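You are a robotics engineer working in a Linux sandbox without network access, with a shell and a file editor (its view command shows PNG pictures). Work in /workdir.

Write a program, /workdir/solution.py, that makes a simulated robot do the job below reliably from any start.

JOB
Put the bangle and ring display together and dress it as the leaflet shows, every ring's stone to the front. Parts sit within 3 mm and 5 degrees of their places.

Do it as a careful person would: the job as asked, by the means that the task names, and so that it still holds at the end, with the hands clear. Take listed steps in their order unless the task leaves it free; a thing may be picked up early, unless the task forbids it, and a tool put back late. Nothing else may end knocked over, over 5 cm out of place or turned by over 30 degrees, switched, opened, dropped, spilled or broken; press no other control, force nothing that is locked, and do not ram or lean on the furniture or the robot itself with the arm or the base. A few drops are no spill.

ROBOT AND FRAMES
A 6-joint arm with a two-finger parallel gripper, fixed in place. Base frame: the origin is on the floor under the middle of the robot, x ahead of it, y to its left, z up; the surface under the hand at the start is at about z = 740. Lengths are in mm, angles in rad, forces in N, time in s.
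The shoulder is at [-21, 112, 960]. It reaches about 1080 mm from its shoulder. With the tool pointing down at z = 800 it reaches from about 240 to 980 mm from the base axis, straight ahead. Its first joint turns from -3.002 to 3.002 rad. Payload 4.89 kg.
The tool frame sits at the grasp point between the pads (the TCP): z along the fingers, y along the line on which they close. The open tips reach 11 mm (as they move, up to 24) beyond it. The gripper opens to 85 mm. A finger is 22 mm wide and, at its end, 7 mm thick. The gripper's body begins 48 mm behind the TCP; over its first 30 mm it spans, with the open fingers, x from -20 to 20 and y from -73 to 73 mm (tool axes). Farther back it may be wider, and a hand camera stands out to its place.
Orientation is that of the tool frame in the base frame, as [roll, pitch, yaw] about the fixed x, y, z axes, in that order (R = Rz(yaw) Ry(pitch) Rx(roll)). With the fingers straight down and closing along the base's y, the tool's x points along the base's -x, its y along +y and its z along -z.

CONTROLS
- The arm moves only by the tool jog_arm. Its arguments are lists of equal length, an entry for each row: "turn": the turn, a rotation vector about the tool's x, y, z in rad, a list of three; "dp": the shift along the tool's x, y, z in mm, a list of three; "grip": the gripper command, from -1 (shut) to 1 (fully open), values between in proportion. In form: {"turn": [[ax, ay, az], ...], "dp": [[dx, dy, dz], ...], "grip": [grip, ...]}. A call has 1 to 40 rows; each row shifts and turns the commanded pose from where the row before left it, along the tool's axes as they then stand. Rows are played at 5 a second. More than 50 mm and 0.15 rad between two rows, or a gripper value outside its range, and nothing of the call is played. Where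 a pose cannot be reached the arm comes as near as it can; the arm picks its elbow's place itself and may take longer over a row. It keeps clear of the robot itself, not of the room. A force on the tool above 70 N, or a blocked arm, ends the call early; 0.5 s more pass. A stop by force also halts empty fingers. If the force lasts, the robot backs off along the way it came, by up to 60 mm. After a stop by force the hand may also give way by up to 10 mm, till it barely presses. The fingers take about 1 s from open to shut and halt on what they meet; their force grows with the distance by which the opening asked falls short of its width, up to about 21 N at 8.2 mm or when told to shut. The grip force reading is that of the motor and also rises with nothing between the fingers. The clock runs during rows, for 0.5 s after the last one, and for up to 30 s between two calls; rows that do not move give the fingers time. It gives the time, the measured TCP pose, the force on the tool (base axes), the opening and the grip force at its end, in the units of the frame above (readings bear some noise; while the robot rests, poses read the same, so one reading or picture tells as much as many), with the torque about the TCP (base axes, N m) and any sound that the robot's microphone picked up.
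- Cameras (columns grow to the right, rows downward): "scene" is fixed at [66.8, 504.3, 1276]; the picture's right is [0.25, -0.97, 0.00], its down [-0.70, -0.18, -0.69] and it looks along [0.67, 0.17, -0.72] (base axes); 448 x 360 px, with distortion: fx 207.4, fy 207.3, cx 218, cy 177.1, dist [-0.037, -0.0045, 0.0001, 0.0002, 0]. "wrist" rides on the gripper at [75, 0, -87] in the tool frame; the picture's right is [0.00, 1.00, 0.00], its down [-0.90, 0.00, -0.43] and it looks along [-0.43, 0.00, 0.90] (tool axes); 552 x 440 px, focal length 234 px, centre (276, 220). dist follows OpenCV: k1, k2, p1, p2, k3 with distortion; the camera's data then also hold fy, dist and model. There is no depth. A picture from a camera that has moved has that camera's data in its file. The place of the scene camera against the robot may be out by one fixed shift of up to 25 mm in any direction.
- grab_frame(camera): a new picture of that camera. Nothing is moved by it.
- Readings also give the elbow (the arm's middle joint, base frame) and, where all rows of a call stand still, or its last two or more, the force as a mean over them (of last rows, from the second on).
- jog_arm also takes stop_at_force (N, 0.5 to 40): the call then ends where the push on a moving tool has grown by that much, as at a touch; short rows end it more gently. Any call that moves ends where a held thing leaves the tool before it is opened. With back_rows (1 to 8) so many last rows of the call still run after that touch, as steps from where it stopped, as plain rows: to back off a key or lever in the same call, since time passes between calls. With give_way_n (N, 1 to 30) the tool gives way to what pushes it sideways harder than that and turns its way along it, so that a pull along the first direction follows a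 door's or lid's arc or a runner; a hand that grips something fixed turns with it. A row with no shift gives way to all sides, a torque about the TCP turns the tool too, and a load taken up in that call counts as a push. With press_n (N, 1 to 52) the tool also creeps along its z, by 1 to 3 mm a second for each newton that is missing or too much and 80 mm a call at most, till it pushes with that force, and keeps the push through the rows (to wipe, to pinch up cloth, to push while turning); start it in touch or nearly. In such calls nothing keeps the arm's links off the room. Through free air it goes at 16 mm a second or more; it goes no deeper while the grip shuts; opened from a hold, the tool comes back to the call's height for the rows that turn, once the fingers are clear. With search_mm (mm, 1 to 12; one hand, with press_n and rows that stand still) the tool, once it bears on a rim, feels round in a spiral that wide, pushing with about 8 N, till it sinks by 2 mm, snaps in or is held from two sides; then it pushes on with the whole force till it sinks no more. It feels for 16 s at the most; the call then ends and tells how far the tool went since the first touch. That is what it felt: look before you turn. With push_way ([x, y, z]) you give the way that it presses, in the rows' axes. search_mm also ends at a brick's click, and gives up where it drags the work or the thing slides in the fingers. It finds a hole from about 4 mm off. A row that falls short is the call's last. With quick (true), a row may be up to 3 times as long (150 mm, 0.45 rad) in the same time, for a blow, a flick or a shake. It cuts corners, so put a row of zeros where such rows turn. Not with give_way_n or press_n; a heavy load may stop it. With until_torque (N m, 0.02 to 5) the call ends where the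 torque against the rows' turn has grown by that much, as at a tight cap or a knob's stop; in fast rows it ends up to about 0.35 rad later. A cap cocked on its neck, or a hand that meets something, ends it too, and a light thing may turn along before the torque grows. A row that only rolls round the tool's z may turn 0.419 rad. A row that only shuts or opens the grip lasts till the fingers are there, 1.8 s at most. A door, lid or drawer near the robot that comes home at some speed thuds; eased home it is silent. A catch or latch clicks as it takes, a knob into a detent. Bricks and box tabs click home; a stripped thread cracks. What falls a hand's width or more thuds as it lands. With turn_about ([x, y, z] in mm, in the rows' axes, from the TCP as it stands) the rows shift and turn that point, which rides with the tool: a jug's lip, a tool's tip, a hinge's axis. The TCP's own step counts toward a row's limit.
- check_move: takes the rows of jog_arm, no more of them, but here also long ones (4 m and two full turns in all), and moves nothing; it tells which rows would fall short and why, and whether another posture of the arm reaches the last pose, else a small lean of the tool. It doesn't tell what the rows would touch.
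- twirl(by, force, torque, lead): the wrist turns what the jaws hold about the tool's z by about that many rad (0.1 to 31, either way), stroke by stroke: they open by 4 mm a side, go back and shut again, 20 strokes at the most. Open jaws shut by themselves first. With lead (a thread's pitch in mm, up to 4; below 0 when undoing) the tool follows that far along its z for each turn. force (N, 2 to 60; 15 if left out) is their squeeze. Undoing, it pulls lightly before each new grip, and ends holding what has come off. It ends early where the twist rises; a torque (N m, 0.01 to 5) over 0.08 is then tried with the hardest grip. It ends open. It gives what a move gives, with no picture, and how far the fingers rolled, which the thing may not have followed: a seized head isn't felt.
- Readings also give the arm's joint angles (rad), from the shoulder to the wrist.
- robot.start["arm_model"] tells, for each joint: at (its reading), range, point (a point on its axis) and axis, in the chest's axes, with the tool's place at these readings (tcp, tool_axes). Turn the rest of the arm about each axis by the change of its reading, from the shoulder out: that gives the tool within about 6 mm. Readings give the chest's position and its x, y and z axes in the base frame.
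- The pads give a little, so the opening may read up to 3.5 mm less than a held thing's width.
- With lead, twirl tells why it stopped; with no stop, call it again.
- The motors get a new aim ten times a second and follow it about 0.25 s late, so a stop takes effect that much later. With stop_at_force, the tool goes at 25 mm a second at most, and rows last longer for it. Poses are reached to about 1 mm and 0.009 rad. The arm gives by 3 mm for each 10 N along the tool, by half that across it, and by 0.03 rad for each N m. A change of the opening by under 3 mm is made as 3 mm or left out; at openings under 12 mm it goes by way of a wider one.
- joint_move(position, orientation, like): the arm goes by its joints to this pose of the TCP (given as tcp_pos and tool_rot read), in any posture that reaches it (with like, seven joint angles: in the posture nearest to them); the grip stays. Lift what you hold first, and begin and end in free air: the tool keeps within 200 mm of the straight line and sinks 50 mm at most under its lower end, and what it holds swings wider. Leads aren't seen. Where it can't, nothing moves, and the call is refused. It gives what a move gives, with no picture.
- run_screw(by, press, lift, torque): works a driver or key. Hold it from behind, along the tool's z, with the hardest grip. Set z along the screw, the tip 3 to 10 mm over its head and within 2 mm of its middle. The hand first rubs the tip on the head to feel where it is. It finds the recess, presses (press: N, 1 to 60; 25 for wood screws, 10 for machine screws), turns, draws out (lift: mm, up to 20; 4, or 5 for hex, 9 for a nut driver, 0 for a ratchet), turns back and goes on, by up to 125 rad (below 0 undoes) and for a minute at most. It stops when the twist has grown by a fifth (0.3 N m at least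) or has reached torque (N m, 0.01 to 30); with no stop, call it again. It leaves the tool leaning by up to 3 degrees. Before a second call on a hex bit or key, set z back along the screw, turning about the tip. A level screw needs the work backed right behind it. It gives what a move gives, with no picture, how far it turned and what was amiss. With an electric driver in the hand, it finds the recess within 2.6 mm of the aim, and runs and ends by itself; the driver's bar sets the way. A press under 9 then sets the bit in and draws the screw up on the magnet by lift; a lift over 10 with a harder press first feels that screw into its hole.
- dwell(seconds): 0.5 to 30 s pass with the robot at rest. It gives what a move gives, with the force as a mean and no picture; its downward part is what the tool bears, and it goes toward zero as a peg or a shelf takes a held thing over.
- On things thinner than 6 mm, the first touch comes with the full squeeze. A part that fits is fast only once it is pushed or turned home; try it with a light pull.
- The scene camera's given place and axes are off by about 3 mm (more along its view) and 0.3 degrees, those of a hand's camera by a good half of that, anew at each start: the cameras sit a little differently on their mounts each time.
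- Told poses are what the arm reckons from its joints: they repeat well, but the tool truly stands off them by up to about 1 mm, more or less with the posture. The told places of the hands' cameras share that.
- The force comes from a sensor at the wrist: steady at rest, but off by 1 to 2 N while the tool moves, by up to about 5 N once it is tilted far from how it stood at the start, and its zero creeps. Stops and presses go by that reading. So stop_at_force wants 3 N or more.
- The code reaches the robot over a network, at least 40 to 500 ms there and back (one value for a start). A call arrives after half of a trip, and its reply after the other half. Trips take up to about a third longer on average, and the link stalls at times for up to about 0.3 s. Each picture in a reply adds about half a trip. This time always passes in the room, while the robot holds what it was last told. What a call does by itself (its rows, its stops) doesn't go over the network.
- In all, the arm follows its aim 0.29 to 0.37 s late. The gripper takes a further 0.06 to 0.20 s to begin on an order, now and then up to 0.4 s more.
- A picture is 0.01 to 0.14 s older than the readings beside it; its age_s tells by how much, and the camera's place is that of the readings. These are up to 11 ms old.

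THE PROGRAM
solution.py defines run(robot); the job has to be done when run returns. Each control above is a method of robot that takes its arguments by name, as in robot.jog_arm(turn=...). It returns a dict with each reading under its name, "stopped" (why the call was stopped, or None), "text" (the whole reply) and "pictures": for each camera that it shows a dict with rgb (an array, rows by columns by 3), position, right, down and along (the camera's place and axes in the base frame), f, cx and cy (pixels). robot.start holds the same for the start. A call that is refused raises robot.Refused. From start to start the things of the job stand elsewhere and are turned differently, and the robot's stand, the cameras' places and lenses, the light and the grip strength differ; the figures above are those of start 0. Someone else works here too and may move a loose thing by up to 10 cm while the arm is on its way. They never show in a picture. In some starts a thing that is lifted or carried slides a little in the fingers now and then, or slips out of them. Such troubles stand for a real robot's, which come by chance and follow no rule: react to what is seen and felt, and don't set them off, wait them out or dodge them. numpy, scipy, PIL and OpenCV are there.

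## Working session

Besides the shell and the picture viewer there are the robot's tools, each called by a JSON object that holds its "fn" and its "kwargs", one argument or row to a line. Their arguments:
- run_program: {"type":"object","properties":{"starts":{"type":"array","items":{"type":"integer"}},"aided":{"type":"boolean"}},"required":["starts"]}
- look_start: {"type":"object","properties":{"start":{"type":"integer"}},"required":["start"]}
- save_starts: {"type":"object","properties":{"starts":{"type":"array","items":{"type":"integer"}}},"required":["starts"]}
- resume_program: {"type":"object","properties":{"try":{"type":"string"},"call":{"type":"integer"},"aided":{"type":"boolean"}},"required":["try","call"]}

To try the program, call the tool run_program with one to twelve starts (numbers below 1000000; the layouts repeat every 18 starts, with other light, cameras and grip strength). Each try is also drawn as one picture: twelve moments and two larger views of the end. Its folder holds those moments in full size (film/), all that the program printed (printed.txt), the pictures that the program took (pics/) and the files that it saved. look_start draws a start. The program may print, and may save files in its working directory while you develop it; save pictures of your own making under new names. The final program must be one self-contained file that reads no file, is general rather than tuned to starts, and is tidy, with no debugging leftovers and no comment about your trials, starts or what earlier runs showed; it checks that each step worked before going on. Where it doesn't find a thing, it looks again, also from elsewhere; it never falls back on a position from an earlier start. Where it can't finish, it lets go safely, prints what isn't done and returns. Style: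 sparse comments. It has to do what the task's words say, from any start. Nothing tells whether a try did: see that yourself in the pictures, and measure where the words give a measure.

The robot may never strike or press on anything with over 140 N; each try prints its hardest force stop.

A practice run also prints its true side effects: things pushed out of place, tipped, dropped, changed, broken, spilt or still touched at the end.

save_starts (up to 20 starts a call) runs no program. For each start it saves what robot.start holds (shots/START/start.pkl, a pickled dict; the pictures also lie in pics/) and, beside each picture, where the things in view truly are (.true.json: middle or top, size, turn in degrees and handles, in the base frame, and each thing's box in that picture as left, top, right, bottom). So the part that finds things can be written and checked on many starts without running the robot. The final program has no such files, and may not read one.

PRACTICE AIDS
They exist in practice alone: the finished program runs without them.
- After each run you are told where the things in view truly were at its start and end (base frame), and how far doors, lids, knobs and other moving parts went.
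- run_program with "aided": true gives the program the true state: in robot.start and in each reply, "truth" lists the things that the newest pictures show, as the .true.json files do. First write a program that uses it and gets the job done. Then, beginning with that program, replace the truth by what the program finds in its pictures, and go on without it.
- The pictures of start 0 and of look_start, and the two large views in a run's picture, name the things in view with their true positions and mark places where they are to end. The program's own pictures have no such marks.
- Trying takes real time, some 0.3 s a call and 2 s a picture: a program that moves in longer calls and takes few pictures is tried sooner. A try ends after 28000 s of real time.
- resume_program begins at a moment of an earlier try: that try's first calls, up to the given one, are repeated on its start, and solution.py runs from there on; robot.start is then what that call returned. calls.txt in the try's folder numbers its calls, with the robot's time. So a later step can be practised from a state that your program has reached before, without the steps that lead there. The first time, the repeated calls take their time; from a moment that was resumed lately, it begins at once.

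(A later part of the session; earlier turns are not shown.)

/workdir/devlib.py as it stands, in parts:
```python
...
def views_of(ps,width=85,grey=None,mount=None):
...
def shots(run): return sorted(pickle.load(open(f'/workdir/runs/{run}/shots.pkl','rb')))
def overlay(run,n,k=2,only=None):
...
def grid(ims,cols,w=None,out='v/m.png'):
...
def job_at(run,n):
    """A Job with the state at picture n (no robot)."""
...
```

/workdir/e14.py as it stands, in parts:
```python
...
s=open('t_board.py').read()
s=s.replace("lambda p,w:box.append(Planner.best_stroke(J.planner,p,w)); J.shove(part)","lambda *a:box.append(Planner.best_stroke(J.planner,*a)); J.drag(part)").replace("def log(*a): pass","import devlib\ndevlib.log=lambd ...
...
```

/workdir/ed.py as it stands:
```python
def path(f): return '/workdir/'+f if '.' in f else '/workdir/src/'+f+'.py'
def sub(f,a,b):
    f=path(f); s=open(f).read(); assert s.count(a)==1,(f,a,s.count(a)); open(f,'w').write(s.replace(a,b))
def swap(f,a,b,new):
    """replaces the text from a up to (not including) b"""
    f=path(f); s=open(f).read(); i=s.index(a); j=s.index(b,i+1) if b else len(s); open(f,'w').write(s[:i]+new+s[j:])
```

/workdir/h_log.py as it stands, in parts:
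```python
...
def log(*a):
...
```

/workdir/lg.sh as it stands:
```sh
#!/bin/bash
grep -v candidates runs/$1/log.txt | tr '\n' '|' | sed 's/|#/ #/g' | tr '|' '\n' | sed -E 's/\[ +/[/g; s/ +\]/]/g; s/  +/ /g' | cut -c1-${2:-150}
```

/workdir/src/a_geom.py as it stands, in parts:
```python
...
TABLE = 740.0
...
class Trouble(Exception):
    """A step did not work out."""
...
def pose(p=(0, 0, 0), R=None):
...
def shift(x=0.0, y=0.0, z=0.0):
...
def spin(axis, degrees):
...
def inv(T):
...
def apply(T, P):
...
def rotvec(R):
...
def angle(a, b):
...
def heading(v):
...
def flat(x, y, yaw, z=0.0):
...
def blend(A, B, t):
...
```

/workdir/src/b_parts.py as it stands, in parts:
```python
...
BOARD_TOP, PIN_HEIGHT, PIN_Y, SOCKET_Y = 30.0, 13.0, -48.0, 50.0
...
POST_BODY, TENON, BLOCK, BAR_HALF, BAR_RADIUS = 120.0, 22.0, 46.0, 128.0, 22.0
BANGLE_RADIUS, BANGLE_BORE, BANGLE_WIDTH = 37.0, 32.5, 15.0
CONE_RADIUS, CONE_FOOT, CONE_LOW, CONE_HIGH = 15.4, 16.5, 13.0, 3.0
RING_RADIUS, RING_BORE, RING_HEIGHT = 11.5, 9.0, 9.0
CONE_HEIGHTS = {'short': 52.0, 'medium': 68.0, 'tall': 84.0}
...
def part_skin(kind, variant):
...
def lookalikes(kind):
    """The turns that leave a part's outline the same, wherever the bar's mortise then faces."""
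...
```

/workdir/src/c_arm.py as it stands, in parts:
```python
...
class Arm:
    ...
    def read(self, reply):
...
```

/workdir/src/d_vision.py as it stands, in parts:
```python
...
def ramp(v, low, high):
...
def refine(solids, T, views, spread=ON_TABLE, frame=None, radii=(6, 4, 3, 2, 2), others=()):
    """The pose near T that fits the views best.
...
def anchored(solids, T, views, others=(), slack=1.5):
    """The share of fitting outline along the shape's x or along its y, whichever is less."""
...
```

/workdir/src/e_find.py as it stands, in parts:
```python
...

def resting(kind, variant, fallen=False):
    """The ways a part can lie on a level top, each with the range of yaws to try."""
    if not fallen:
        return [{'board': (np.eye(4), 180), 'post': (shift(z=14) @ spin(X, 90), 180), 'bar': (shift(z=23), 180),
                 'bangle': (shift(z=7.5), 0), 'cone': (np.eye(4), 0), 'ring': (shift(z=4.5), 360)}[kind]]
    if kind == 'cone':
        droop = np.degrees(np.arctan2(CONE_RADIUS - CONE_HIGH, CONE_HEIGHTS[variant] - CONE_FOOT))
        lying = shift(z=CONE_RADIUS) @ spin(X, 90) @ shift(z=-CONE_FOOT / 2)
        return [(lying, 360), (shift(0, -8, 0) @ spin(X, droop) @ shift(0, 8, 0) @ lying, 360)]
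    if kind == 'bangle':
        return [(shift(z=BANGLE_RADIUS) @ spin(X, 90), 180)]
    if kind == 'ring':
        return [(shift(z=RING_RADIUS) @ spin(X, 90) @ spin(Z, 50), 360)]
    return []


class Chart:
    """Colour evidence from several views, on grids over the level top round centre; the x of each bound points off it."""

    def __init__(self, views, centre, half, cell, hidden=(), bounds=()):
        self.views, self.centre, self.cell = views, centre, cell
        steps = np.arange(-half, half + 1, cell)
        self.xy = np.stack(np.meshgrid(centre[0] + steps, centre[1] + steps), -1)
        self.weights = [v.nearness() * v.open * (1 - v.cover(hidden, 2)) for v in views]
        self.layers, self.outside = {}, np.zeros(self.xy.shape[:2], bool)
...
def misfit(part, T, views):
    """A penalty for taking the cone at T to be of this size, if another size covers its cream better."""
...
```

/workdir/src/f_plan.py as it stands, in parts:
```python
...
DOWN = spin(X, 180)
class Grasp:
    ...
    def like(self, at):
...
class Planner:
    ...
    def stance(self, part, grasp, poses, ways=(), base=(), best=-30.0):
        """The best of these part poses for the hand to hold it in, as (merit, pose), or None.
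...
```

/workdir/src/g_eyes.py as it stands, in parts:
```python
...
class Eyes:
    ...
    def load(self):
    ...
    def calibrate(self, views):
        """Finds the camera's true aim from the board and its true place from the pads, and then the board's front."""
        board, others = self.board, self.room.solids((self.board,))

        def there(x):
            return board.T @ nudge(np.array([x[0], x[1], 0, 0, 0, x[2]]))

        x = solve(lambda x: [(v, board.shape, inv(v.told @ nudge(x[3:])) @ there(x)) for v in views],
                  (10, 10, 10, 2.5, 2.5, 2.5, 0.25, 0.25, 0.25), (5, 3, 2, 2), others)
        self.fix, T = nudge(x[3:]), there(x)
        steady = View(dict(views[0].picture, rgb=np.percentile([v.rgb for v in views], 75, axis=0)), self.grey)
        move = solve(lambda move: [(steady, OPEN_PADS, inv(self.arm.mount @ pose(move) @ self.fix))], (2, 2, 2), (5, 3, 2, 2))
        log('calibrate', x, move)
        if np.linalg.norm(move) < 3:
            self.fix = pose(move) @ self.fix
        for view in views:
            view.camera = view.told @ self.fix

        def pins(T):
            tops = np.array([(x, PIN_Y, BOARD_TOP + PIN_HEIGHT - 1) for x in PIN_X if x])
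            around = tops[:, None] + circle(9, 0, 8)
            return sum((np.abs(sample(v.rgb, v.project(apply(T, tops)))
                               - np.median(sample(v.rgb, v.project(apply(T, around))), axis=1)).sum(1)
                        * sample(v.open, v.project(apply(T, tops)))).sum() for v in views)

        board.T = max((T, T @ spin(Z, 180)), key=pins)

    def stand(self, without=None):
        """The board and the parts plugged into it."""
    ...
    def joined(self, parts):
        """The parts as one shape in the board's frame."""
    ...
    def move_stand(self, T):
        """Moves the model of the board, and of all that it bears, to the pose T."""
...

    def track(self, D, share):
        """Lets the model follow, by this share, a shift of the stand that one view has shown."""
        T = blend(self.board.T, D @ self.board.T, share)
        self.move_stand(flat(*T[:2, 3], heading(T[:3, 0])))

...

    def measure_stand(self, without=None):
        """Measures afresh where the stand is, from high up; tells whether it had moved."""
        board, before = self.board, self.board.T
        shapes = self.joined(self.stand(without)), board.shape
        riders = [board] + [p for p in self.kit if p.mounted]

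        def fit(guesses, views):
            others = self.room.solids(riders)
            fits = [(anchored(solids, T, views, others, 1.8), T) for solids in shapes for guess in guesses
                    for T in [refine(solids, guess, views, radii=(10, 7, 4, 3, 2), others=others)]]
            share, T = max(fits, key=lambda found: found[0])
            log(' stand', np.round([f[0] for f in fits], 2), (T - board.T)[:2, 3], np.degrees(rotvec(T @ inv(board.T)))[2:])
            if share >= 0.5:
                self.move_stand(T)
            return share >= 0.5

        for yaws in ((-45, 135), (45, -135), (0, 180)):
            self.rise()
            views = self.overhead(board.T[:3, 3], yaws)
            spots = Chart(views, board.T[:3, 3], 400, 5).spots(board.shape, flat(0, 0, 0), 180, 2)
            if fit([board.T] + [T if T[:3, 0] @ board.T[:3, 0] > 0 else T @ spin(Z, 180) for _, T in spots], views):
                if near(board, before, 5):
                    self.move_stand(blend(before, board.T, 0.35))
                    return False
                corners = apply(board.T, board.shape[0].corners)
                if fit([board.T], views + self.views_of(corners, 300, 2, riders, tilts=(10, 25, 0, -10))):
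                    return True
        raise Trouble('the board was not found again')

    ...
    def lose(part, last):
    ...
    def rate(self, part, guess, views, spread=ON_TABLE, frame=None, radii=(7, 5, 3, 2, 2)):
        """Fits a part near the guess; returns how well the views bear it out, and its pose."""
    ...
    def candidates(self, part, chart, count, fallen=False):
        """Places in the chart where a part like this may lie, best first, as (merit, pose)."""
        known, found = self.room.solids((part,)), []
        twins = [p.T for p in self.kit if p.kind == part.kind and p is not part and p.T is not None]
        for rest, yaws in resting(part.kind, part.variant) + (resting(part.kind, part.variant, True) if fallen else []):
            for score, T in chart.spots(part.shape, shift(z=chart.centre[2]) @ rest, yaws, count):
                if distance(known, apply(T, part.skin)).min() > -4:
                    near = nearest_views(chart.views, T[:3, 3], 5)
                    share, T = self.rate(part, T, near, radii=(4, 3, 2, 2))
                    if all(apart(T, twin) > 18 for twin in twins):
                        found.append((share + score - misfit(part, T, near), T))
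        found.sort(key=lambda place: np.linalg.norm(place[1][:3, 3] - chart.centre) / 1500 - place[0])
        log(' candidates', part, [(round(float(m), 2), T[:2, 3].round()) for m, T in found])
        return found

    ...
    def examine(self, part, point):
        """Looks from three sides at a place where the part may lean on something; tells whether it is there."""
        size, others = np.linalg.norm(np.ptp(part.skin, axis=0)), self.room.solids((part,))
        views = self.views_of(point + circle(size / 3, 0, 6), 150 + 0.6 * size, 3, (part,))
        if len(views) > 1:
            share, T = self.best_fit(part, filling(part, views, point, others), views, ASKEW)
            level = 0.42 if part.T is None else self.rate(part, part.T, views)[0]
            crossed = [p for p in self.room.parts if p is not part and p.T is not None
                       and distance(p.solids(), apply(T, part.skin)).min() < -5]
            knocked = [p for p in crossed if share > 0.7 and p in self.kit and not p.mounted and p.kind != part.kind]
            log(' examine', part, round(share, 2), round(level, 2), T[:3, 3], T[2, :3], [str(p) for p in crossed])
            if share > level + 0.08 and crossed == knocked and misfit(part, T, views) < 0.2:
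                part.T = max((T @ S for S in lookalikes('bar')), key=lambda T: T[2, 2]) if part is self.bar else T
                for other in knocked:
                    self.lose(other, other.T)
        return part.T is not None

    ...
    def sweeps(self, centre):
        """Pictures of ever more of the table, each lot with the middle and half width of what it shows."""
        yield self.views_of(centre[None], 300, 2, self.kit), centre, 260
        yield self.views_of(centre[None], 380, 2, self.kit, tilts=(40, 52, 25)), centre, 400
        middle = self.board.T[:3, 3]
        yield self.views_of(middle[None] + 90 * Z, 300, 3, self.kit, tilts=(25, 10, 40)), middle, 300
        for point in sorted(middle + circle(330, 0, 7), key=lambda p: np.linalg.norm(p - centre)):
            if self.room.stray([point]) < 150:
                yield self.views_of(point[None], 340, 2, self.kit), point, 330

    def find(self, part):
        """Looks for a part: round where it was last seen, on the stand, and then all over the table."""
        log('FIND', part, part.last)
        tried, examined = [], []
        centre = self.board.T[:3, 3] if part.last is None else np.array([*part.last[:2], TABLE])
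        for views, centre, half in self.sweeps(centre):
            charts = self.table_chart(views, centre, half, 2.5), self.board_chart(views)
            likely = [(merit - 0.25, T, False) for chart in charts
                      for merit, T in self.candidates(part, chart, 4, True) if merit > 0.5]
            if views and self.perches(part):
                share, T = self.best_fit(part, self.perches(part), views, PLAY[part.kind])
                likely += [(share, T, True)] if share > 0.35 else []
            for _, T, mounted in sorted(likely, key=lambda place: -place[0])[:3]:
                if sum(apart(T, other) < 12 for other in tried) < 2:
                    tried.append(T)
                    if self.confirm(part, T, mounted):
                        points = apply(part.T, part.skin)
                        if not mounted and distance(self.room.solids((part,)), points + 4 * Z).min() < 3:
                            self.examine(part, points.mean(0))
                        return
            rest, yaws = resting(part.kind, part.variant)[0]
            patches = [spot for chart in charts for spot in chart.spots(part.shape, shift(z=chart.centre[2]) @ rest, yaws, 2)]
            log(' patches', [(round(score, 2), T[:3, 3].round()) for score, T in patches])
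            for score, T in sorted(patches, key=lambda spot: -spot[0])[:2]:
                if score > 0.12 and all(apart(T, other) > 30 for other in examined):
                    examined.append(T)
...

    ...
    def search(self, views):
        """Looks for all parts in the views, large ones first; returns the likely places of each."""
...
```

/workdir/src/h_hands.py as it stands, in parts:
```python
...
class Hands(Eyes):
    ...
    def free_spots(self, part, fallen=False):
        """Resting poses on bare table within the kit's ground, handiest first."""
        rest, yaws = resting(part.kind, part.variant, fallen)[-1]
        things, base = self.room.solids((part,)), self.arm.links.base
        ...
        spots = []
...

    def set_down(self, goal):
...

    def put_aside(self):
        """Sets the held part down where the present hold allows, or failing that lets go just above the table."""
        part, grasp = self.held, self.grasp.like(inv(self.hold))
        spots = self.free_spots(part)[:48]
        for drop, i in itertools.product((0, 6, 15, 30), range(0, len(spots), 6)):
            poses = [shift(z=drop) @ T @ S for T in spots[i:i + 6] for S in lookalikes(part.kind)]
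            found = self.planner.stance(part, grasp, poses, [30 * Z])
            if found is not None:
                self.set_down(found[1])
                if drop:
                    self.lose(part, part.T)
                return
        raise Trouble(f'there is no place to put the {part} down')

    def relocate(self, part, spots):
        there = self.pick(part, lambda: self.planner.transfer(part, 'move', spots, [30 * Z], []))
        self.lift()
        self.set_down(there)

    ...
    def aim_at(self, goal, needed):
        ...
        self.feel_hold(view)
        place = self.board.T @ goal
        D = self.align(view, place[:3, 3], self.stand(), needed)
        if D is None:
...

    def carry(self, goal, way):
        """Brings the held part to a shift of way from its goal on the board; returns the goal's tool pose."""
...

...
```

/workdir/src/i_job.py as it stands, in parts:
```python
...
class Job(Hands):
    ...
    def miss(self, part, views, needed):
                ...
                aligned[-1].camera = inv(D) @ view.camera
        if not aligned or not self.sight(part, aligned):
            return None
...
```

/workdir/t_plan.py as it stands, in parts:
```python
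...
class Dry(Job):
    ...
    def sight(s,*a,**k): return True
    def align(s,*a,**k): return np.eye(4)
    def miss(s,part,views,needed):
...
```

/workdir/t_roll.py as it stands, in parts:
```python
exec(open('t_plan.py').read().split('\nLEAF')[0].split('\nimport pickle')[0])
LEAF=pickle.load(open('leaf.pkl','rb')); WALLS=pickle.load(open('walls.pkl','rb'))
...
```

```bash
cd /workdir && python drops.py 029_start1 | cut -c1-420
```

```text
== 029_start1 done 3219.4
DROP gilt bangle 7 42 [678 293 1045] call 105
  FOUND gilt bangle dt 12 true ([676 293 747], 0) est (([675., 293., 748]), 0, False) call 115
  TROUBLE gilt bangle the gilt bangle cannot be lined up
  TROUBLE gilt bangle the gilt bangle is not where it was
  FOUND gilt bangle dt 22 true ([340 627 899], 92) est (([338., 620., 902]), 84, True) call 183
DROP red bangle 13 36 [679 422 869] call 244
  FOUND red bangle dt 12 true ([694 427 747], 0) est (([692., 427., 748]), 0, False) call 254
  TROUBLE red bangle the red bangle is not where it was
  examine red bangle 0.14 0.42 [426.38 527.5 820.66] [0.02 -0.98 -0.18] ['post']
  examine red bangle 0.1 0.42 [493.65 488.07 866.92] [0.28 0.84 -0.46] []
  FOUND red bangle dt 102 true ([493 476 903], 90) est (([491., 474., 902]), 91, True) call 312
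DROP green bangle 12 36 [554 600 1036] call 346
  FOUND green bangle dt 13 true ([476 598 747], 180) est (([475., 597., 748]), 0, False) call 356
  TROUBLE green bangle the green bangle is not where it was
  FOUND green bangle dt 30 true ([341 628 901], 89) est (([335., 623., 903]), 88, True) call 394
  TROUBLE green bangle the green bangle is not where it was
  examine green bangle 0.08 0.42 [351.58 635.31 882.38] [-0.99 0.08 -0.12] ['bar']
  examine green bangle 0.06 0.42 [319.02 662.6 802.69] [0.83 0.56 0.06] []
  examine green bangle 0.0 0.42 [506.32 721.6 775.99] [-0.76 -0.11 0.64] []
  examine green bangle 0.0 0.42 [543.82 759.1 775.99] [-0.76 -0.11 0.64] []
DROP blue bangle 4 21 [550 393 814] call 641
  FOUND blue bangle dt 15 true ([546 399 747], 0) est (([545., 398., 748]), 0, False) call 651
DROP short cone 9 16 [258 550 870] call 709
  FOUND short cone dt 14 true ([220 499 751], 109) est (([220., 498., 751]), 109, False) call 719
  examine short cone 0.87 0.42 [596.92 378.3 737.01] [0.01 -0.01 1 ] []
  FOUND short cone dt 42 true ([598 379 766], 0) est (([597., 378., 763]), 1, False) call 756
  TROUBLE short cone no grasp suits the short cone
  shove short cone 236.2021877610192 [321.9 253.86 -1.07 3.19] [62.96 -49.36 0 ]
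  FOUND short cone dt 14 true ([600 384 766], 0) est (([598., 383., 766]), 0, False) call 769
DROP medium cone 4 49 [431 721 945] call 804
  FOUND medium cone dt 15 true ([389 684 750], 103) est (([390., 684., 751]), 104, False) call 814
  FOUND medium cone dt 15 true ([582 323 750], 103) est (([580., 322., 751]), 104, False) call 839
  FOUND medium cone dt 15 true ([597 308 774], 0) est (([595., 308., 774]), 0, False) call 862
DROP tall cone 6 31 [206 775 965] call 895
  FOUND tall cone dt 16 true ([215 835 750], 100) est (([214., 833., 750]), 100, False) call 905
  FOUND tall cone dt 20 true ([174 761 750], 100) est (([173., 759., 755]), 90, False) call 928
  FOUND tall cone dt 15 true ([208 763 782], 0) est (([209., 762., 782]), 0, False) call 958
DROP medium cone 2 35 [216 667 875] call 992
  examine medium cone 0.84 0.42 [218.42 653.01 751.93] [-0.72 0.61 0.33] []
  FOUND medium cone dt 36 true ([242 632 764], 73) est (([241., 630., 763]), 71, False) call 1012
  FOUND medium cone dt 14 true ([179 703 774], 0) est (([179., 701., 774]), 0, False) call 1035
DROP short cone 9 34 [221 569 956] call 1070
  FOUND short cone dt 15 true ([197 609 751], 109) est (([196., 607., 751]), 109, False) call 1080
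  FOUND short cone dt 17 true ([146 611 766], 0) est (([145., 609., 766]), 0, False) call 1103
DROP orange ring 11 38 [444 264 910] call 1139
  FOUND orange ring dt 13 true ([452 252 751], 90) est (([451., 250., 748]), 90, False) call 1149
  shove orange ring 47.68991617438953 [157.47 171.81 0.1 1.79] [-18.47 7.66 0 ]
  examine orange ring 0.56 0.42 [32.7 378.34 747.93] [0.28 0.96 0.07] []
  FOUND orange ring dt 42 true ([441 257 744], 0) est (([32., 379., 744]), 86, False) call 1173
  shove orange ring 47.420238502929415 [45.18 120.32 1.24 4.64] [14.1 14.19 0 ]
  FOUND orange ring dt 23 true ([441 257 744], 0) est (([441., 257., 744]), 0, False) call 1196
DROP blue ring 13 22 [335 442 913] call 1230
  FOUND blue ring dt 15 true ([290 417 744], 0) est (([290., 415., 744]), 0, False) call 1240
DROP purple ring 6 28 [595 621 1013] call 1272
  FOUND purple ring dt 14 true ([630 589 744], 180) est (([629., 587., 744]), 0, False) call 1282
DROP green ring 2 12 [511 269 857] call 1314
  FOUND green ring dt 13 true ([523 283 744], 0) est (([522., 282., 744]), 0, False) call 1324
DROP pink ring 3 16 [563 202 870] call 1356
  FOUND pink ring dt 13 true None est (([597., 224., 744]), 0, False) call 1366
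FINAL board [-0.27 -0.84] pop(0.2 0.2 0.0 y0 t0) bab(0.2 0.2 0.0 y0 t0) gib(-0.3 0.5 0.5 y0 t90) reb(0.6 -0.0 -0.5 y0 t90) grb(1.7 1.2 0.5 y-1 t90) blb(0.0 -0.8 -0.5 y0 t90) shc(-0.6 0.5 0.0 t0) mec(0.0 0.9 0.0 t0) tac(-0.1 0.6 0.0 t0) mec(-0.3 0.4 0.0 t0) shc(0.3 -0.6 0.0 t0) orr(0.1 0.8 0.0 y0 t1) blr(-0.1 0.5 -0.4 y2 t2) pur(0.5 1.0 0.2 y-178 t180) grr(0.4 0.7 -0.4 y1 t1)
```

```bash
cd /workdir && python drops.py 029_start6 | cut -c1-140 | head -60
```

```text
== 029_start6 done 1244.8
DROP gilt bangle 12 40 [639 344 1099] call 104
  examine gilt bangle 0.6 0.42 [570.25 307.37 757.92] [0 0.29 -0.96] []
  FOUND gilt bangle dt 27 true ([569 309 755], 168) est (([570., 307., 758]), 163, False) call 120
DROP red bangle 14 36 [677 423 869] call 174
  examine red bangle 0.78 0.42 [704.27 423.66 762.16] [0.22 0.18 0.96] []
  FOUND red bangle dt 26 true ([703 424 756], 14) est (([704., 424., 762]), 17, False) call 190
  examine red bangle 0.76 0.42 [694.21 428.26 762.84] [0.17 -0.27 0.95] []
  FOUND red bangle dt 29 true ([693 429 757], 16) est (([694., 428., 763]), 18, False) call 220
DROP green bangle 13 36 [554 483 1075] call 271
  examine green bangle 0.58 0.42 [609.03 582.61 756.37] [0.02 0.19 -0.98] []
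  FOUND green bangle dt 27 true ([609 583 752], 172) est (([609., 583., 756]), 169, False) call 289
DROP blue bangle 10 25 [562 417 842] call 323
  FOUND blue bangle dt 13 true ([590 439 747], 0) est (([591., 439., 748]), 0, False) call 333
DROP short cone 10 27 [218 611 855] call 387
  FOUND short cone dt 12 true ([215 617 766], 0) est (([216., 617., 766]), 0, False) call 397
DROP medium cone 5 32 [250 734 978] call 432
  FOUND medium cone dt 15 true ([229 789 750], 103) est (([231., 786., 751]), 104, False) call 444
  FOUND medium cone dt 14 true ([166 632 750], 103) est (([162., 629., 755]), 90, False) call 467
  TROUBLE medium cone there is no free way for the arm
  TROUBLE medium cone there is no place to put the medium cone down
  TROUBLE medium cone there is no place to put the medium cone down
  TROUBLE medium cone there is no place to put the medium cone down
  TROUBLE medium cone there is no place to put the medium cone down
  TROUBLE medium cone there is no place to put the medium cone down
FAILED the medium cone could not be put in its place call 528
  TROUBLE tall cone there is no place to put the medium cone down
  TROUBLE tall cone there is no place to put the medium cone down
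  TROUBLE tall cone there is no place to put the medium cone down
FAILED the tall cone could not be put in its place call 588
  TROUBLE medium cone there is no place to put the medium cone down
  TROUBLE medium cone there is no place to put the medium cone down
  TROUBLE medium cone there is no place to put the medium cone down
FAILED the medium cone could not be put in its place call 648
  TROUBLE short cone there is no place to put the medium cone down
  TROUBLE short cone there is no place to put the medium cone down
  TROUBLE short cone there is no place to put the medium cone down
FAILED the short cone could not be put in its place call 708
  TROUBLE orange ring there is no place to put the medium cone down
  TROUBLE orange ring there is no place to put the medium cone down
  TROUBLE orange ring there is no place to put the medium cone down
FAILED the orange ring could not be put in its place call 768
FINAL board [1.88 0.59] pop(-0.7 0.2 0.0 y0 t0) bab(-0.7 0.2 0.0 y0 t0) gib(-2.6 0.9 0.5 y1 t90) reb(-1.0 0.2 -0.5 y0 t90) grb(-2.7 0.2 0.5 
```

```bash
cd /workdir && ./lg.sh 029_start1 135 | awk '/#11[5-9]|#1[2-9][0-9]( |$)/{f=1} /#21[0-9]( |$)/{exit} f' | grep -v -E "^ *(at|shut|HELD|released) " | head -60
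```

```text
FIND gilt bangle [663.8 295.84 1086.89] #111 #113 #115
 sight gilt bangle 0.79 [-0.87 0.17 0.] [0. 0. 0.]
FOUND gilt bangle dt 12 true ([676.0, 293.0, 747.0], 0) est (([675., 293., 748.]), 0, False) call 115
pick gilt bangle 23.3 tilt 45 47 #118
 sight gilt bangle 0.69 [0.23 -0.17 0.] [0. 0. -0.] #120
 sight gilt bangle 0.49 [-0.28 -0.49 0.] [0. 0. -0.]
 hold gilt bangle w 76.8 0 [0.75 0.74 0.73] [-0.17 0.66 -0.14] [-0. 0. -0.]
 hold gilt bangle w 76.8 0 [0.67 0.67 0.69] [-0.71 -0.15 -0.6] [0. 0. -0.]
 align 0.75 [6.18 2.6 -1.15] [-0.05] #130
 hold gilt bangle w 76.8 0 [0.61 0.61 0.64] [-0.62 -0.11 -0.53] [0. -0. -0.]
 align 0.71 [6.24 2.4 -0.88] [-0.01] #132
 hold gilt bangle w 76.8 0 [0.6 0.61 0.63] [-0.71 -0.05 -0.6] [0. -0. -0.]
 align 0.74 [6.28 2.38 -1.04] [-0.03] #134
 hold gilt bangle w 76.8 0 [0.61 0.62 0.65] [-0.71 -0.04 -0.59] [0. 0. -0.]
 align 0.74 [6.24 2.41 -0.96] [-0.03] #136
 hold gilt bangle w 76.8 0 [0.62 0.63 0.63] [-0.76 -0.15 -0.63] [0. 0. -0.]
 align 0.74 [6.33 2.41 -1.07] [-0.03]
TROUBLE gilt bangle the gilt bangle cannot be lined up #139
 hold gilt bangle w 76.8 0 [0.61 0.63 0.61] [-0.74 -0.08 -0.62] [0. 0. -0.]
 hold gilt bangle w 76.8 0 [0.72 0.71 0.11] [-1.63 0.51 -1.37] [-0. 0. 0.]
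pick gilt bangle 24.0 tilt 45 47 #150
 sight gilt bangle 0.63 [-1.34 -2.21 0.] [0. 0. -0.] #152
 sight gilt bangle 0.59 [0.07 0.28 0.] [0. 0. -0.]
 hold gilt bangle w 76.8 0 [0.67 0.67 0.38] [-0.11 0.59 -0.09] [0. 0. -0.]
 hold gilt bangle w 76.8 0 [0.59 0.63 0.63] [1.52 -0.09 1.27] [0. 0. -0.]
 align 0.76 [6.1 2.46 -1.16] [0.02] #163
 hold gilt bangle w 76.8 0 [0.58 0.64 0.63] [1.22 -0.08 1.02] [0. 0. -0.]
 align 0.77 [6.09 2.51 -0.99] [0.]
 hung False [-0.53 -0.14 -1.01] [1.2 0.9 1.] #169
 align 0.91 [1.68 6.6 -4.14] [0.06]
 sight gilt bangle 0.74 [5.19 -4.94 -0.01] [-0.51 -0.52 -0.1]
 MISS gilt bangle [-48.84 0.12 -0.01] 48.8 0.7
 TRUE gilt bangle [-53.35 6.72 -3.5] -90.4 92
pick gilt bangle 11.7 tilt 15 15 #174
 sight gilt bangle 0.3 [-5.72 5.96 -0.1] [1.79 1.39 -6.93]
TROUBLE gilt bangle the gilt bangle is not where it was
FIND gilt bangle [338.59 619.14 902.49] #177 #179 #181
 sight gilt bangle 0.07 [7.22 -0.04 0.] [0. -0. -10.29] #183
 sight gilt bangle 0.5 [2.99 -2.7 0.02] [-3.82 -4.04 3.9]
FOUND gilt bangle dt 22 true ([340.0, 627.0, 899.0], 92) est (([338., 620., 902.]), 84, True) call 183 #185
 align 0.91 [0.64 6.3 -3.52] [0.26]
 sight gilt bangle 0.71 [0.54 -0.62 -0.01] [3.65 3.49 -3.01]
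 MISS gilt bangle [-49.11 0.64 -0.13] 49.1 1.0
 TRUE gilt bangle [-53.35 6.72 -3.5] -90.4 92
pick gilt bangle 11.7 tilt 15 15 #188
 sight gilt bangle 0.58 [0.04 2.05 0.53] [-0.49 -0.5 0.25] #190
 sight gilt bangle 0.54 [1. 0.73 -0.5] [1.13 1.26 1.43]
 hold gilt bangle w 76.8 0 [0.44 0.07 0.08] [-0.57 0.46 -0.47] [0. -0. 0.]
 hung True [0.07 -0. 2.9] [-1.4 -0.6 0.8] #202
 align 0.94 [2.57 4.04 -0.01] [0.31]
 sight gilt bangle 0.73 [-2.38 2.32 0.07] [0.12 0.13 -1.68]
 MISS gilt bangle [-3.32 -0.01 0.07] 3.3 1.7
 TRUE gilt bangle [-3.85 6.34 0.5] -91.4 90 #206
 align 0.94 [2.56 4.03 -0.02] [0.31]
 align 0.93 [3.14 4.15 -0.31] [0.36]
 sight gilt bangle 0.72 [0.1 -0.02 0.1] [-0.15 -0.15 -0.03]
 MISS gilt bangle [-3.23 0.04 0.17] 3.2 1.7
 TRUE gilt bangle [-3.85 6.34 0.5] -91.4 90
pick gilt bangle 11.7 tilt 15 15 #209
```

```bash
cd /workdir && ./lg.sh 029_start1 120 | awk '/^pick post/{f=1} /^pick gilt/{exit} f' | grep -E "align|push|search|stand|MISS|TRUE|REPLY" | head -24; python - <<'E'
import pickle,numpy as np
S=pickle.load(open('runs/029_start1/shots.pkl','rb')); last=None
for n in sorted(S):
    t=[x for x in S[n]['truth'] or [] if x['name']=='display board']
    if t and (t[0]['centre'],t[0]['yaw'])!=last: last=(t[0]['centre'],t[0]['yaw']); B=S[n]['parts'][1][0]; print(n,last,None if B is None else B[:2,3].round(1))
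E
```

```text
 align 0.48 [1.09 -0.63 -0.38] [0.01]
 push 6 [-0.06 0.94 1.67] [1.1 0.1 0.4]
 push 25 [0.1 0.7 1.47] [0.6 -1.7 0.9] #68
 align 0.92 [-0.08 0.42 -1.18] [0.1]
 MISS post [0.37 0.4 0.52] 0.7 0.8
 TRUE post [-0.59 1.15 0.] -0.4 0
 align 0.82 [0.47 0.25 -0.07] [0.19]
 push 6 [-0.11 0.22 0.25] [-0.3 -0.4 0.6]
 push 25 [0.4 0.2 0.25] [-3.3 -3. 23.6] #90
 align 0.95 [2.52 3.75 -1.13] [0.06]
 MISS bar [-0.15 0.29 1.17] 0.9 0.6
 TRUE bar [-0.57 6.61 0.] 179.6 0
3 ([377.0, 512.0, 761.0], -45.0) None
90 ([381.0, 516.0, 761.0], -45.0) [376.7 511.3]
1056 ([383.0, 515.0, 761.0], -44.0) [379.7 514.3]
1124 ([382.0, 514.0, 761.0], -44.0) [381.2 514. ]
```

```bash
cd /workdir && ./lg.sh 029_start1 110 | awk '/call 356/{f=1} /^DROP blue bangle/{exit} f' | grep -E "align|sight|stand|MISS|TRUE|REPLY|TROUBLE|hung|^pick" | sed -E 's/green bangle //' | head -48
```

```text
pick 19.2 tilt 40 52 #359
 sight 0.5 [-0.41 -0.15 0.] [0. 0. 0.] #361
 sight 0.48 [-0.74 -0.03 0.] [0. 0. 0.]
 align 0.65 [6.33 2.3 -0.92] [-0.05] #371
 align 0.65 [6.42 2.37 -0.84] [-0.07] #373
 align 0.63 [6.01 1.98 -0.74] [-0.01]
 hung False [0.19 0.21 -1.04] [1. -0.1 0.5] #379
 align 0.8 [3.76 5.86 -2.6] [-0.52]
 sight 0.79 [2.87 -3.26 0.03] [-0.04 -0.05 0.76]
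 MISS [-8.67 -0.3 0.03] 8.7 0.8
 TRUE [-10.34 8.13 -1.5] -90.4 89
pick 11.7 tilt 15 15 #384
 sight 0.4 [-1.98 2.34 -0.12] [-0.41 -0.61 -8.74]
TROUBLE the green bangle is not where it was
 sight 0.0 [0. 0. 0.] [-0. -0. 0.] #394
 sight 0.52 [-0.5 0.59 0.03] [0.49 0.45 -0.3]
 align 0.85 [3.31 5.71 -1.95] [-0.48]
 sight 0.8 [1.07 -1.25 0.1] [1.49 1.61 2.76]
 MISS [-8.95 0.03 0.12] 9.0 1.2
 TRUE [-10.34 8.13 -1.5] -90.4 89
pick 11.7 tilt 15 15 #399
 sight 0.43 [-1.5 1.92 -0.13] [-1.16 -1.2 -9.07]
pick 12.0 tilt 1 0 #403
 sight 0.42 [0.19 0.03 -0.06] [0.04 0.01 -0.62] #405
 sight 0.31 [-1.55 1.87 -0.09] [2.87 2.06 -1.4]
TROUBLE the green bangle is not where it was
 sight 0.0 [0. 0. 0.] [0. -0. -0.] #416
 sight 0.01 [-1.1 6.32 0.] [0. -0. 11.58]
 sight 0.0 [0. 0. 0.] [-0. -0. 0.] #457
 sight 0.0 [0. 0. 0.] [0. 0. 0.] #460
 sight 0.0 [0. 0. 0.] [0. 0. -0.]
 sight 0.12 [1.32 0.1 0.] [-0. -0. 4.54] #482
 sight 0.0 [0. 0. 0.] [0. 0. 0.] #485
 sight 0.21 [0.69 1.11 0.] [0. -0. 1.15]
TROUBLE the green bangle was not found #522
 sight blue bangle 0.7 [-0.28 0.37 0.] [0. 0. 0.] #525
 sight short cone 0.75 [-1.37 0.11 0.] [0. 0. 0.] #528
 sight medium cone 0.8 [0.45 0.7 0.] [0. 0. 0.] #530
 sight tall cone 0.75 [-0.68 0.79 0.] [0. 0. 0.] #532
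 sight medium cone 0.78 [-0.26 0.37 0.] [0. 0. 0.] #534
 sight short cone 0.78 [-0.52 0.33 0.] [0. 0. 0.] #536
 sight orange ring 0.84 [0.63 0.87 0.] [0. 0. 0.52] #538
 sight blue ring 0.75 [0.18 0.82 0.] [0. 0. -0.19] #540
 sight purple ring 0.09 [14.81 5.15 0.] [0. 0. 175.1] #542
 sight green ring 0.83 [-0.05 0.84 0.] [0. 0. -2.] #544
 sight pink ring 0.79 [-0.13 0.89 0.] [0. 0. 2.36]
 sight 0.0 [0. 0. 0.] [-0. -0. 0.] #554
 sight 0.01 [-0.42 8.18 0.] [0. -0. 2.75] #556
```

```bash
cd /workdir && cat > t_tmp.py <<'E'
import re,glob,numpy as np,collections
G=collections.defaultdict(list)
for d in sorted(glob.glob('runs/02[0-5]*')+glob.glob('runs/029_start6')):
    try: L=open(d+'/log.txt').read().split('\n')
    except OSError: continue
    kind='';ctx=''
    for i,l in enumerate(L):
        if l.startswith(' align'):
            v=[float(x) for x in re.findall(r'-?\d+\.?\d*',l)]
            prev=[x for x in L[max(i-3,0):i] if x.startswith(' hold')]
            nxt=[x for x in L[i:i+4] if x.startswith(' MISS')]
            k=('aim '+re.search('post|bar|bangle|cone|ring',prev[0]).group()) if prev else ('insp '+re.search('post|bar|bangle|cone|ring',nxt[0]).group()) if nxt else None
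            if k and v[0]>.45: G[k].append(np.hypot(v[1],v[2]))
for k,v in sorted(G.items()): print(k,len(v),np.percentile(v,[50,80,90,95,99,100]).round(1))
E
python t_tmp.py; grep -h " stand " runs/02[0-59]*/log.txt | sed -E 's/ +/ /g' | awk '{print}' | sed -E 's/ stand \[[^]]*\]//' | tr '\n' ' ' | cut -c1-900
```

```text
aim bangle 78 [1.7 2.2 2.4 2.9 3.8 4.2]
aim bar 21 [1.3 2.3 2.6 2.9 3.8 4. ]
aim cone 83 [1.1 1.7 2.1 2.4 2.8 2.8]
aim post 13 [1.5 2.1 2.5 2.7 2.8 2.8]
aim ring 94 [1.3 2.4 2.6 2.8 3.1 3.2]
insp bangle 257 [1.6 2.9 3.5 3.9 4.7 5.7]
insp bar 19 [1.9 2.2 2.6 2.9 3.4 3.5]
insp cone 80 [1.  1.6 2.1 2.4 2.8 2.8]
insp post 21 [1.2 2.1 4.6 4.9 5.1 5.2]
insp ring 165 [1.2 2.  2.6 2.7 3.1 3.2]
 [-0.88 0.39] [0.43]  [ 1.2 -1.83] [0.52]  [ 0.4 -1.42] [0.1]  [-1.67 -2.79] [-0.19]  [2.2 0.96] [0.33]  [-1.34 1.5 ] [0.06]  [-1.68 1.7 ] [0.12]  [ 1.32 -1.04] [-0.08]  [ 0.32 -0.52] [0.04]  [ 0.48 -1.73] [-0.08]  [ 1.16 -1.55] [0.24]  [ 1.37 -1.57] [0.2]  [ 0.97 -1.59] [0.17]  [ 1.26 -1.34] [0.33]  [0.01 0.41] [-0.04]  [0.6 0.09] [0.15]  [-36.33 -10.63] [-1.78]  [ 0.08 -0.14] [-0.04]  [-0.34 -4.77] [-1.72]  [-0.05 0.05] [-0.14]  [-0.15 0.99] [0.12]  [-0.4 1.03] [0.22]  [-0.77 1.35] [0.21]  [-0.67 1.19] [0.21]  [-0.96 1.52] [0.18]  [-0.62 1.16] [0.19]  [-0.49 1.04] [0.22]  [-0.61 1.02] [0.18]  [-1.28 1.56] [0.29]  [ 1.3 -1.46] [-0.29]  [-0.5 0.95] [0.16]  [-1.12 1.4 ] [0.27]  [-0.19 0.84] [0.21]  [-0.4 0.87] [0.19]  [-0.38 0.82] [0.17]  [-0.48 1.1 ] [0.26]  [-0.21 -0.12] [0.2] 
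```

```bash
cd /workdir && python - <<'E'
import pickle,numpy as np,glob,re
for d in sorted(glob.glob('runs/02[0-9]*')+glob.glob('runs/019*')):
    try: S=pickle.load(open(d+'/shots.pkl','rb'))
    except Exception: continue
    last=None;out=[];prev=None
    for n in sorted(S):
        t=[x for x in S[n]['truth'] or [] if x['name']=='display board']
        if t:
            c=np.array(t[0]['centre'][:2])
            if last is not None and np.linalg.norm(c-last)>1.9: out.append(f"{prev}-{n}:{(c-last).astype(int)} held{S[prev]['held']}")
            last=c;prev=n
    if out: print(d[5:],out)
E
grep -E "^ *(8[0-9]|90)\b" runs/029_start1/calls.txt | cut -c1-150 | head -12
```

```text
019_start4 ['59-67:[-3  2] held2']
019_start5 ['54-62:[-3 -1] held2']
020_start14 ['54-62:[-1 -2] held2']
021_start15 ['420-428:[-1  2] held12']
021_start9 ['38-41:[-36 -11] heldNone', '75-83:[-1 -4] held2']
022_start2 ['58-66:[-1 -4] held2']
022_start3 ['288-296:[-2  0] held9']
025_start7 ['58-66:[ 0 -3] held2']
026_start1 ['330-338:[-3 -2] held2']
028_start12 ['56-64:[-3 -3] held2']
029_start1 ['83-90:[4 4] held3', '1048-1056:[ 2 -1] held11']
80 215.0 s jog_arm
81 215.1 s grab_frame
82 219.3 s jog_arm
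83 219.4 s grab_frame
84 221.2 s jog_arm
85 224.3 s jog_arm
86 226.0 s jog_arm
87 227.2 s jog_arm
88 228.9 s jog_arm
89 231.7 s jog_arm
90 231.9 s grab_frame
```

```bash
cd /workdir && PYTHONPATH=. python - <<'E'
from ed import *
swap('g_eyes',"    def track(self, D, share):","    def measure_stand",'''    def track(self, seen, share):
        """Lets the model of the stand follow, by this share, the pose in which one view has shown the board."""
        T = blend(self.board.T, seen, share)
        self.move_stand(flat(*T[:2, 3], heading(T[:3, 0])))

    def align(self, view, point, parts, needed):
        """The board's pose as the view shows these parts of the stand near a point; None if they are not surely there."""
        solids, others = self.joined(parts), self.room.solids(parts) + self.load()
        # Under an uneven load the bar leans a little.
        spread = (2, 2, 1, 0.2, 0.2, 0.3) if self.board in parts else (4, 3, 2, 0.2, 1.2, 0.6)
        seen = refine(solids, self.board.T, [view], spread, pose(point, self.board.T[:3, :3]), (8, 6, 4, 3, 2), others)
        off, share = apply(seen @ inv(self.board.T), point) - point, anchored(solids, seen, [view], others)
        log(' align', round(share, 2), off, np.degrees(rotvec(seen @ inv(self.board.T)))[2:])
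        if share < needed or np.linalg.norm(off) > (8 if point[2] > TABLE + BOARD_TOP + POST_BODY else 5):
            return None
        # A shift this large is no error of the view: the stand has been nudged.
        self.track(seen, 0.75 * ramp(np.linalg.norm(off[:2]), 3, 5))
        return seen

''')
swap('h_hands',"        place = self.board.T @ goal\n        D =","    def carry",'''        seen = self.align(view, (self.board.T @ goal)[:3, 3], self.stand(), needed)
        if seen is None:
            return None
        # One view is about as exact as the model, so the two are averaged unless they clearly differ.
        known, shown = self.board.T @ goal, seen @ goal
        trust = 0.5 + 0.4 * ramp(np.linalg.norm((shown - known)[:2, 3]), 1.5, 3.5)
        if self.held.kind != 'bangle':
            self.track(seen, 0.7 * trust)
        return blend(known, shown, trust) @ inv(self.hold)

''')
swap('i_job',"        for view in views:\n            D = self.align","        if not aligned or",'''        for view, seen in [(view, self.align(view, part.T[:3, 3], bearers, needed)) for view in views]:
            if seen is not None:
                aligned.append(copy.copy(view))
                aligned[-1].camera = self.board.T @ inv(seen) @ view.camera
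''')
sub('t_plan.py',"def align(s,*a,**k): return np.eye(4)","def align(s,*a,**k): return s.board.T")
E
./lg.sh 029_start1 170 | awk '/shove orange ring 47.68/{f=1} /call 1173/{exit} f' | cut -c1-150 | head -12; grep -a candidates runs/029_start1/log.txt | grep -a "orange" | tail -8 | cut -c1-150
python - <<'E'
from devlib import *
run='029_start1'; ns=[n for n in shots(run) if 1156<n<=1173]; print(ns)
grid([overlay(run,n,1) for n in ns[:2]+ns[-2:]],2)
E
```

```text
 shove orange ring 47.68991617438953 [157.47 171.81 0.1 1.79] [-18.47 7.66 0.]
FIND orange ring [450.46 249.11 751.5] #1158 #1160
 patches [(0.1, ([210., 222., 744.])), (0.09, ([403., 27., 744.]))] #1162 #1164
 patches [(0.13, ([63., 369., 744.]))] #1166 #1169 #1173
 examine orange ring 0.56 0.42 [32.7 378.34 747.93] [0.28 0.96 0.07] []
 candidates orange ring [(0.32, ([361.,  69.])), (0.29, ([376.,  54.])), (0.28, ([342.,  88.])), (0.29, ([409.,  22.])), (0.15, ([214., 228.])), (0.13
 candidates orange ring []
 candidates orange ring [(0.38, ([430., -15.])), (0.34, ([180., 258.])), (0.26, ([331.,  95.])), (0.33, ([ 71., 366.])), (0.25, ([ 60., 381.]))]
 candidates orange ring []
 candidates orange ring []
 candidates orange ring []
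 candidates orange ring [(0.68, ([436., 256.])), (0.61, ([416., 267.])), (0.4, ([416., 267.])), (0.21, ([136., 306.])), (0.16, ([198., 226.])), (0.12,
 candidates orange ring []
[1158, 1160, 1162, 1164, 1166, 1169, 1173]
```

View /workdir/v/m.png

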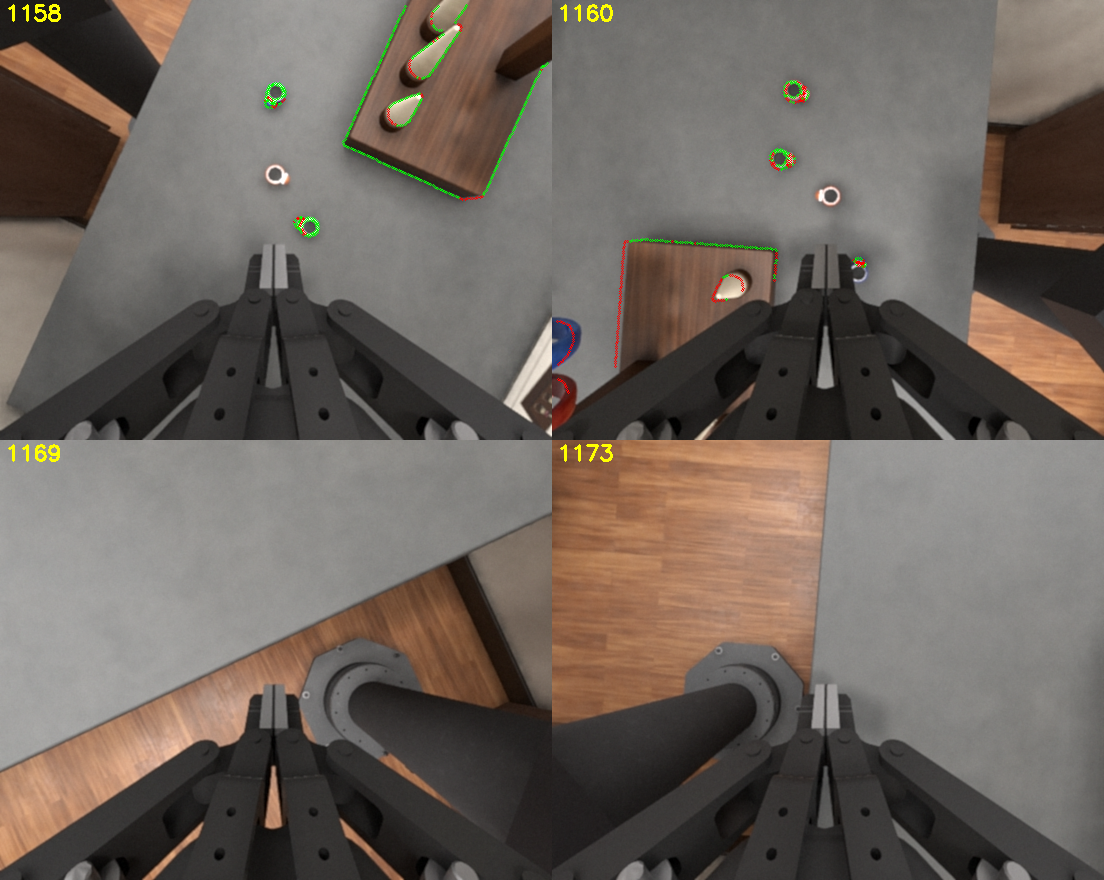

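```bash
cd /workdir && ./lg.sh 029_start6 150 | awk '/call 444/{f=1} /no place/{exit} f' | cut -c1-150 | head -30; python - <<'E'
from devlib import *
np.set_printoptions(suppress=True,precision=1,linewidth=200)
run='029_start6'; ns=[n for n in shots(run) if 467<n<=490]; print(ns)
J,v,r=job_at(run,ns[3]); print(J.arm.T, J.arm.q, J.arm.T@J.hold)
E
```

```text
FOUND medium cone dt 15 true ([229.0, 789.0, 750.0], 103) est (([231., 786., 751.]), 104, False) call 444
pick medium cone 19.7 tilt 14 15 #447
 sight medium cone 0.67 [-2.18 -0.61 0.] [0.04 -0.1 -0.42] #449
 sight medium cone 0.68 [-0.03 0.11 0.] [0.02 -0.04 -0.19]
 at [-0.31 0.05 0.25] [1.2 -0.3 0.6]
 shut 30.5 25.3 [1.5 -0.1 0.9] #454
 hold medium cone w 30.5 1 [0.65 0.94] [-5.51 0.54 5.42] [-0.01 -0.87 -0.04]
 HELD medium cone [1.5 -0.52 -5.02] [-3.67 0.04 -0.08] 103 #456
 hold medium cone w 30.5 0 [0.95 0.96] [-0.5 0.81 -0.41] [0. 0. 0.]
 HELD medium cone [2.22 -0.66 -4.44] [-2.95 -0.11 0.5] 104 #461
 released 0.0 0.9
FIND medium cone [196.8 633.59 758.78] #463 #465 #467
 sight medium cone 0.64 [-3.88 1.38 0.] [0. -0. 6.61]
FOUND medium cone dt 14 true ([166.0, 632.0, 750.0], 103) est (([162., 629., 755.]), 90, False) call 467
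pick medium cone 18.3 tilt 32 58 #470
 sight medium cone 0.64 [-0.64 -0.08 0.] [0. 0. -4.72] #472
 sight medium cone 0.51 [-1.37 -0.12 0.] [0. -0. -1.12]
 at [0.18 0.34 -0.38] [-1.4 1.5 1.1]
 shut 31.2 25.9 [-1.7 1.7 1.6] #477
 hold medium cone w 31.2 2 [0.36 0.42 0.79] [-6.09 0.18 6.88] [0.01 -19.48 0.04]
 HELD medium cone [2.14 -0.07 -2.55] [-1.63 0.12 10.49] 106
TROUBLE medium cone there is no free way for the arm #480
 hold medium cone w 31.2 0 [0.73 0.76] [0. 0. 0.] [-0. 0. -0.]
 HELD medium cone [2.14 -0.07 -2.55] [-1.63 0.12 10.49] 106
[470, 472, 477, 480, 483, 486, 489]
[[ -0.8   0.1   0.5 170.6]
 [  0.    1.   -0.  631.7]
 [ -0.5  -0.   -0.8 792.3]
 [  0.    0.    0.    1. ]] [1.4 0.7 1.7 2.5 2.1 1.4] [[  0.3  -0.1  -0.9 202.2]
 [ -0.   -1.    0.1 630.1]
 [ -0.9   0.   -0.3 782.3]
 [  0.    0.    0.    1. ]]
```

```bash
cd /workdir && grep -ah "^FOUND.*cone" runs/*/log.txt | sed -E 's/FOUND (\w+) cone.*true \(\[[^]]*\], ([0-9]+)\).*/\1:\2/' | grep -v FOUND | sort | uniq -c | tr '\n' ' '; PYTHONPATH=. python - <<'E'
from ed import *
swap('h_hands',"    def put_aside(self):","    def relocate",'''    def put_aside(self):
        """Sets the held part down as it should lie if the hold allows, or else lets go of it just above the table."""
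        part, grasp = self.held, self.grasp.like(inv(self.hold))
        spots, rest = self.free_spots(part)[:48], resting(part.kind, part.variant)[0]
        slants = [pose(R=(spin(Z, yaw) @ DOWN @ spin(Y, tilt) @ self.hold)[:3, :3])
                  for yaw in range(0, 360, 45) for tilt in (0, 25, -25)]
        anyhow = [inv(rest) @ shift(z=-apply(R, part.skin)[:, 2].min()) @ R for R in slants]
        for turns, drop, i in itertools.product((lookalikes(part.kind), anyhow), (0, 6, 15, 30), range(0, len(spots), 6)):
            poses = [shift(z=drop) @ T @ S for T in spots[i:i + 6] for S in turns]
            found = self.planner.stance(part, grasp, poses, [30 * Z])
            if found is not None:
                self.set_down(found[1])
                if drop or turns is anyhow:
                    self.lose(part, part.T)
                return
        raise Trouble(f'there is no place to put the {part} down')

''')
swap('e_find',"def resting(","class Chart",'''def resting(kind, variant, fallen=False):
    """How a part lies on a level top, as it should or fallen over, and the range of yaws to try; None if it cannot fall."""
    if not fallen:
        return {'board': (np.eye(4), 180), 'post': (shift(z=14) @ spin(X, 90), 180), 'bar': (shift(z=23), 180),
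                'bangle': (shift(z=7.5), 0), 'cone': (np.eye(4), 0), 'ring': (shift(z=4.5), 360)}[kind]
    if kind == 'cone':
        droop = np.degrees(np.arctan2(CONE_RADIUS - CONE_HIGH, CONE_HEIGHTS[variant] - CONE_FOOT))
        return spin(X, 90 + droop) @ shift(0, CONE_RADIUS, -CONE_FOOT), 360
    return {'bangle': (shift(z=BANGLE_RADIUS) @ spin(X, 90), 180), 'post': (shift(z=POST_BODY / 2 + TENON), 90),
            'ring': (shift(z=RING_RADIUS) @ spin(X, 90) @ spin(Z, 50), 360)}.get(kind)


''')
sub('e_find',", 'post': (shift(z=POST_BODY / 2 + TENON), 90),\n",",\n")
sub('g_eyes',"""        for rest, yaws in resting(part.kind, part.variant) + (resting(part.kind, part.variant, True) if fallen else []):""",
"""        for rest, yaws in filter(None, (resting(part.kind, part.variant, state) for state in {False, fallen})):""")
sub('g_eyes',"rest, yaws = resting(part.kind, part.variant)[0]","rest, yaws = resting(part.kind, part.variant)")
sub('h_hands',"resting(part.kind, part.variant, fallen)[-1]","resting(part.kind, part.variant, fallen)")
sub('g_eyes',"yield self.views_of(centre[None], 300, 2, self.kit), centre, 260","yield self.views_of(centre[None], 280, 2, self.kit, tilts=(5, -3, 46, 15, 25)), centre, 260")
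sub('g_eyes',"level = 0.42 if part.T is None else self.rate(part, part.T, views)[0]","level = (0.52 if part.kind == 'ring' else 0.42) if part.T is None else self.rate(part, part.T, views)[0]")
sub('g_eyes',"            if share > level + 0.08 and crossed == knocked and misfit(part, T, views) < 0.2:","            on_table = (inv(self.front) @ T)[0, 3] < 12\n            if share > level + 0.08 and on_table and crossed == knocked and misfit(part, T, views) < 0.2:")
E
python - <<'E'
from devlib import *
np.set_printoptions(suppress=True,precision=1,linewidth=200)
for v in CONE_HEIGHTS:
    T,_=resting('cone',v,True); P=apply(T,part_skin('cone',v)); print(v,P[:,2].min().round(2),apply(T,(0,0,CONE_HEIGHTS[v]/2)),angle(T[:3,2],Z).round(), P[:,1].min().round(),P[:,1].max().round())
E
grep -n "resting(" src/*.py t_board.py | cut -c1-120
```

```text
      6 medium:0      20 medium:103       1 medium:73       8 short:0      44 short:109       1 tall:0       3 tall:100       1 tall:79 short 0.15 [  0.  -14.   11.4] 109.0 -39.0 16.0
medium 0.15 [  0.  -20.6  10.9] 104.0 -53.0 16.0
tall 0.15 [  0.  -27.9  10.5] 100.0 -69.0 16.0
src/e_find.py:5:def resting(kind, variant, fallen=False):
src/g_eyes.py:263:        for rest, yaws in filter(None, (resting(part.kind, part.variant, state) for state in {False, f
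src/g_eyes.py:361:            rest, yaws = resting(part.kind, part.variant)
src/h_hands.py:150:        rest, yaws = resting(part.kind, part.variant, fallen)
src/h_hands.py:178:        spots, rest = self.free_spots(part)[:48], resting(part.kind, part.variant)[0]
t_board.py:18:        rest=resting(part.kind,part.variant,kind=='cone')[-1][0]
```

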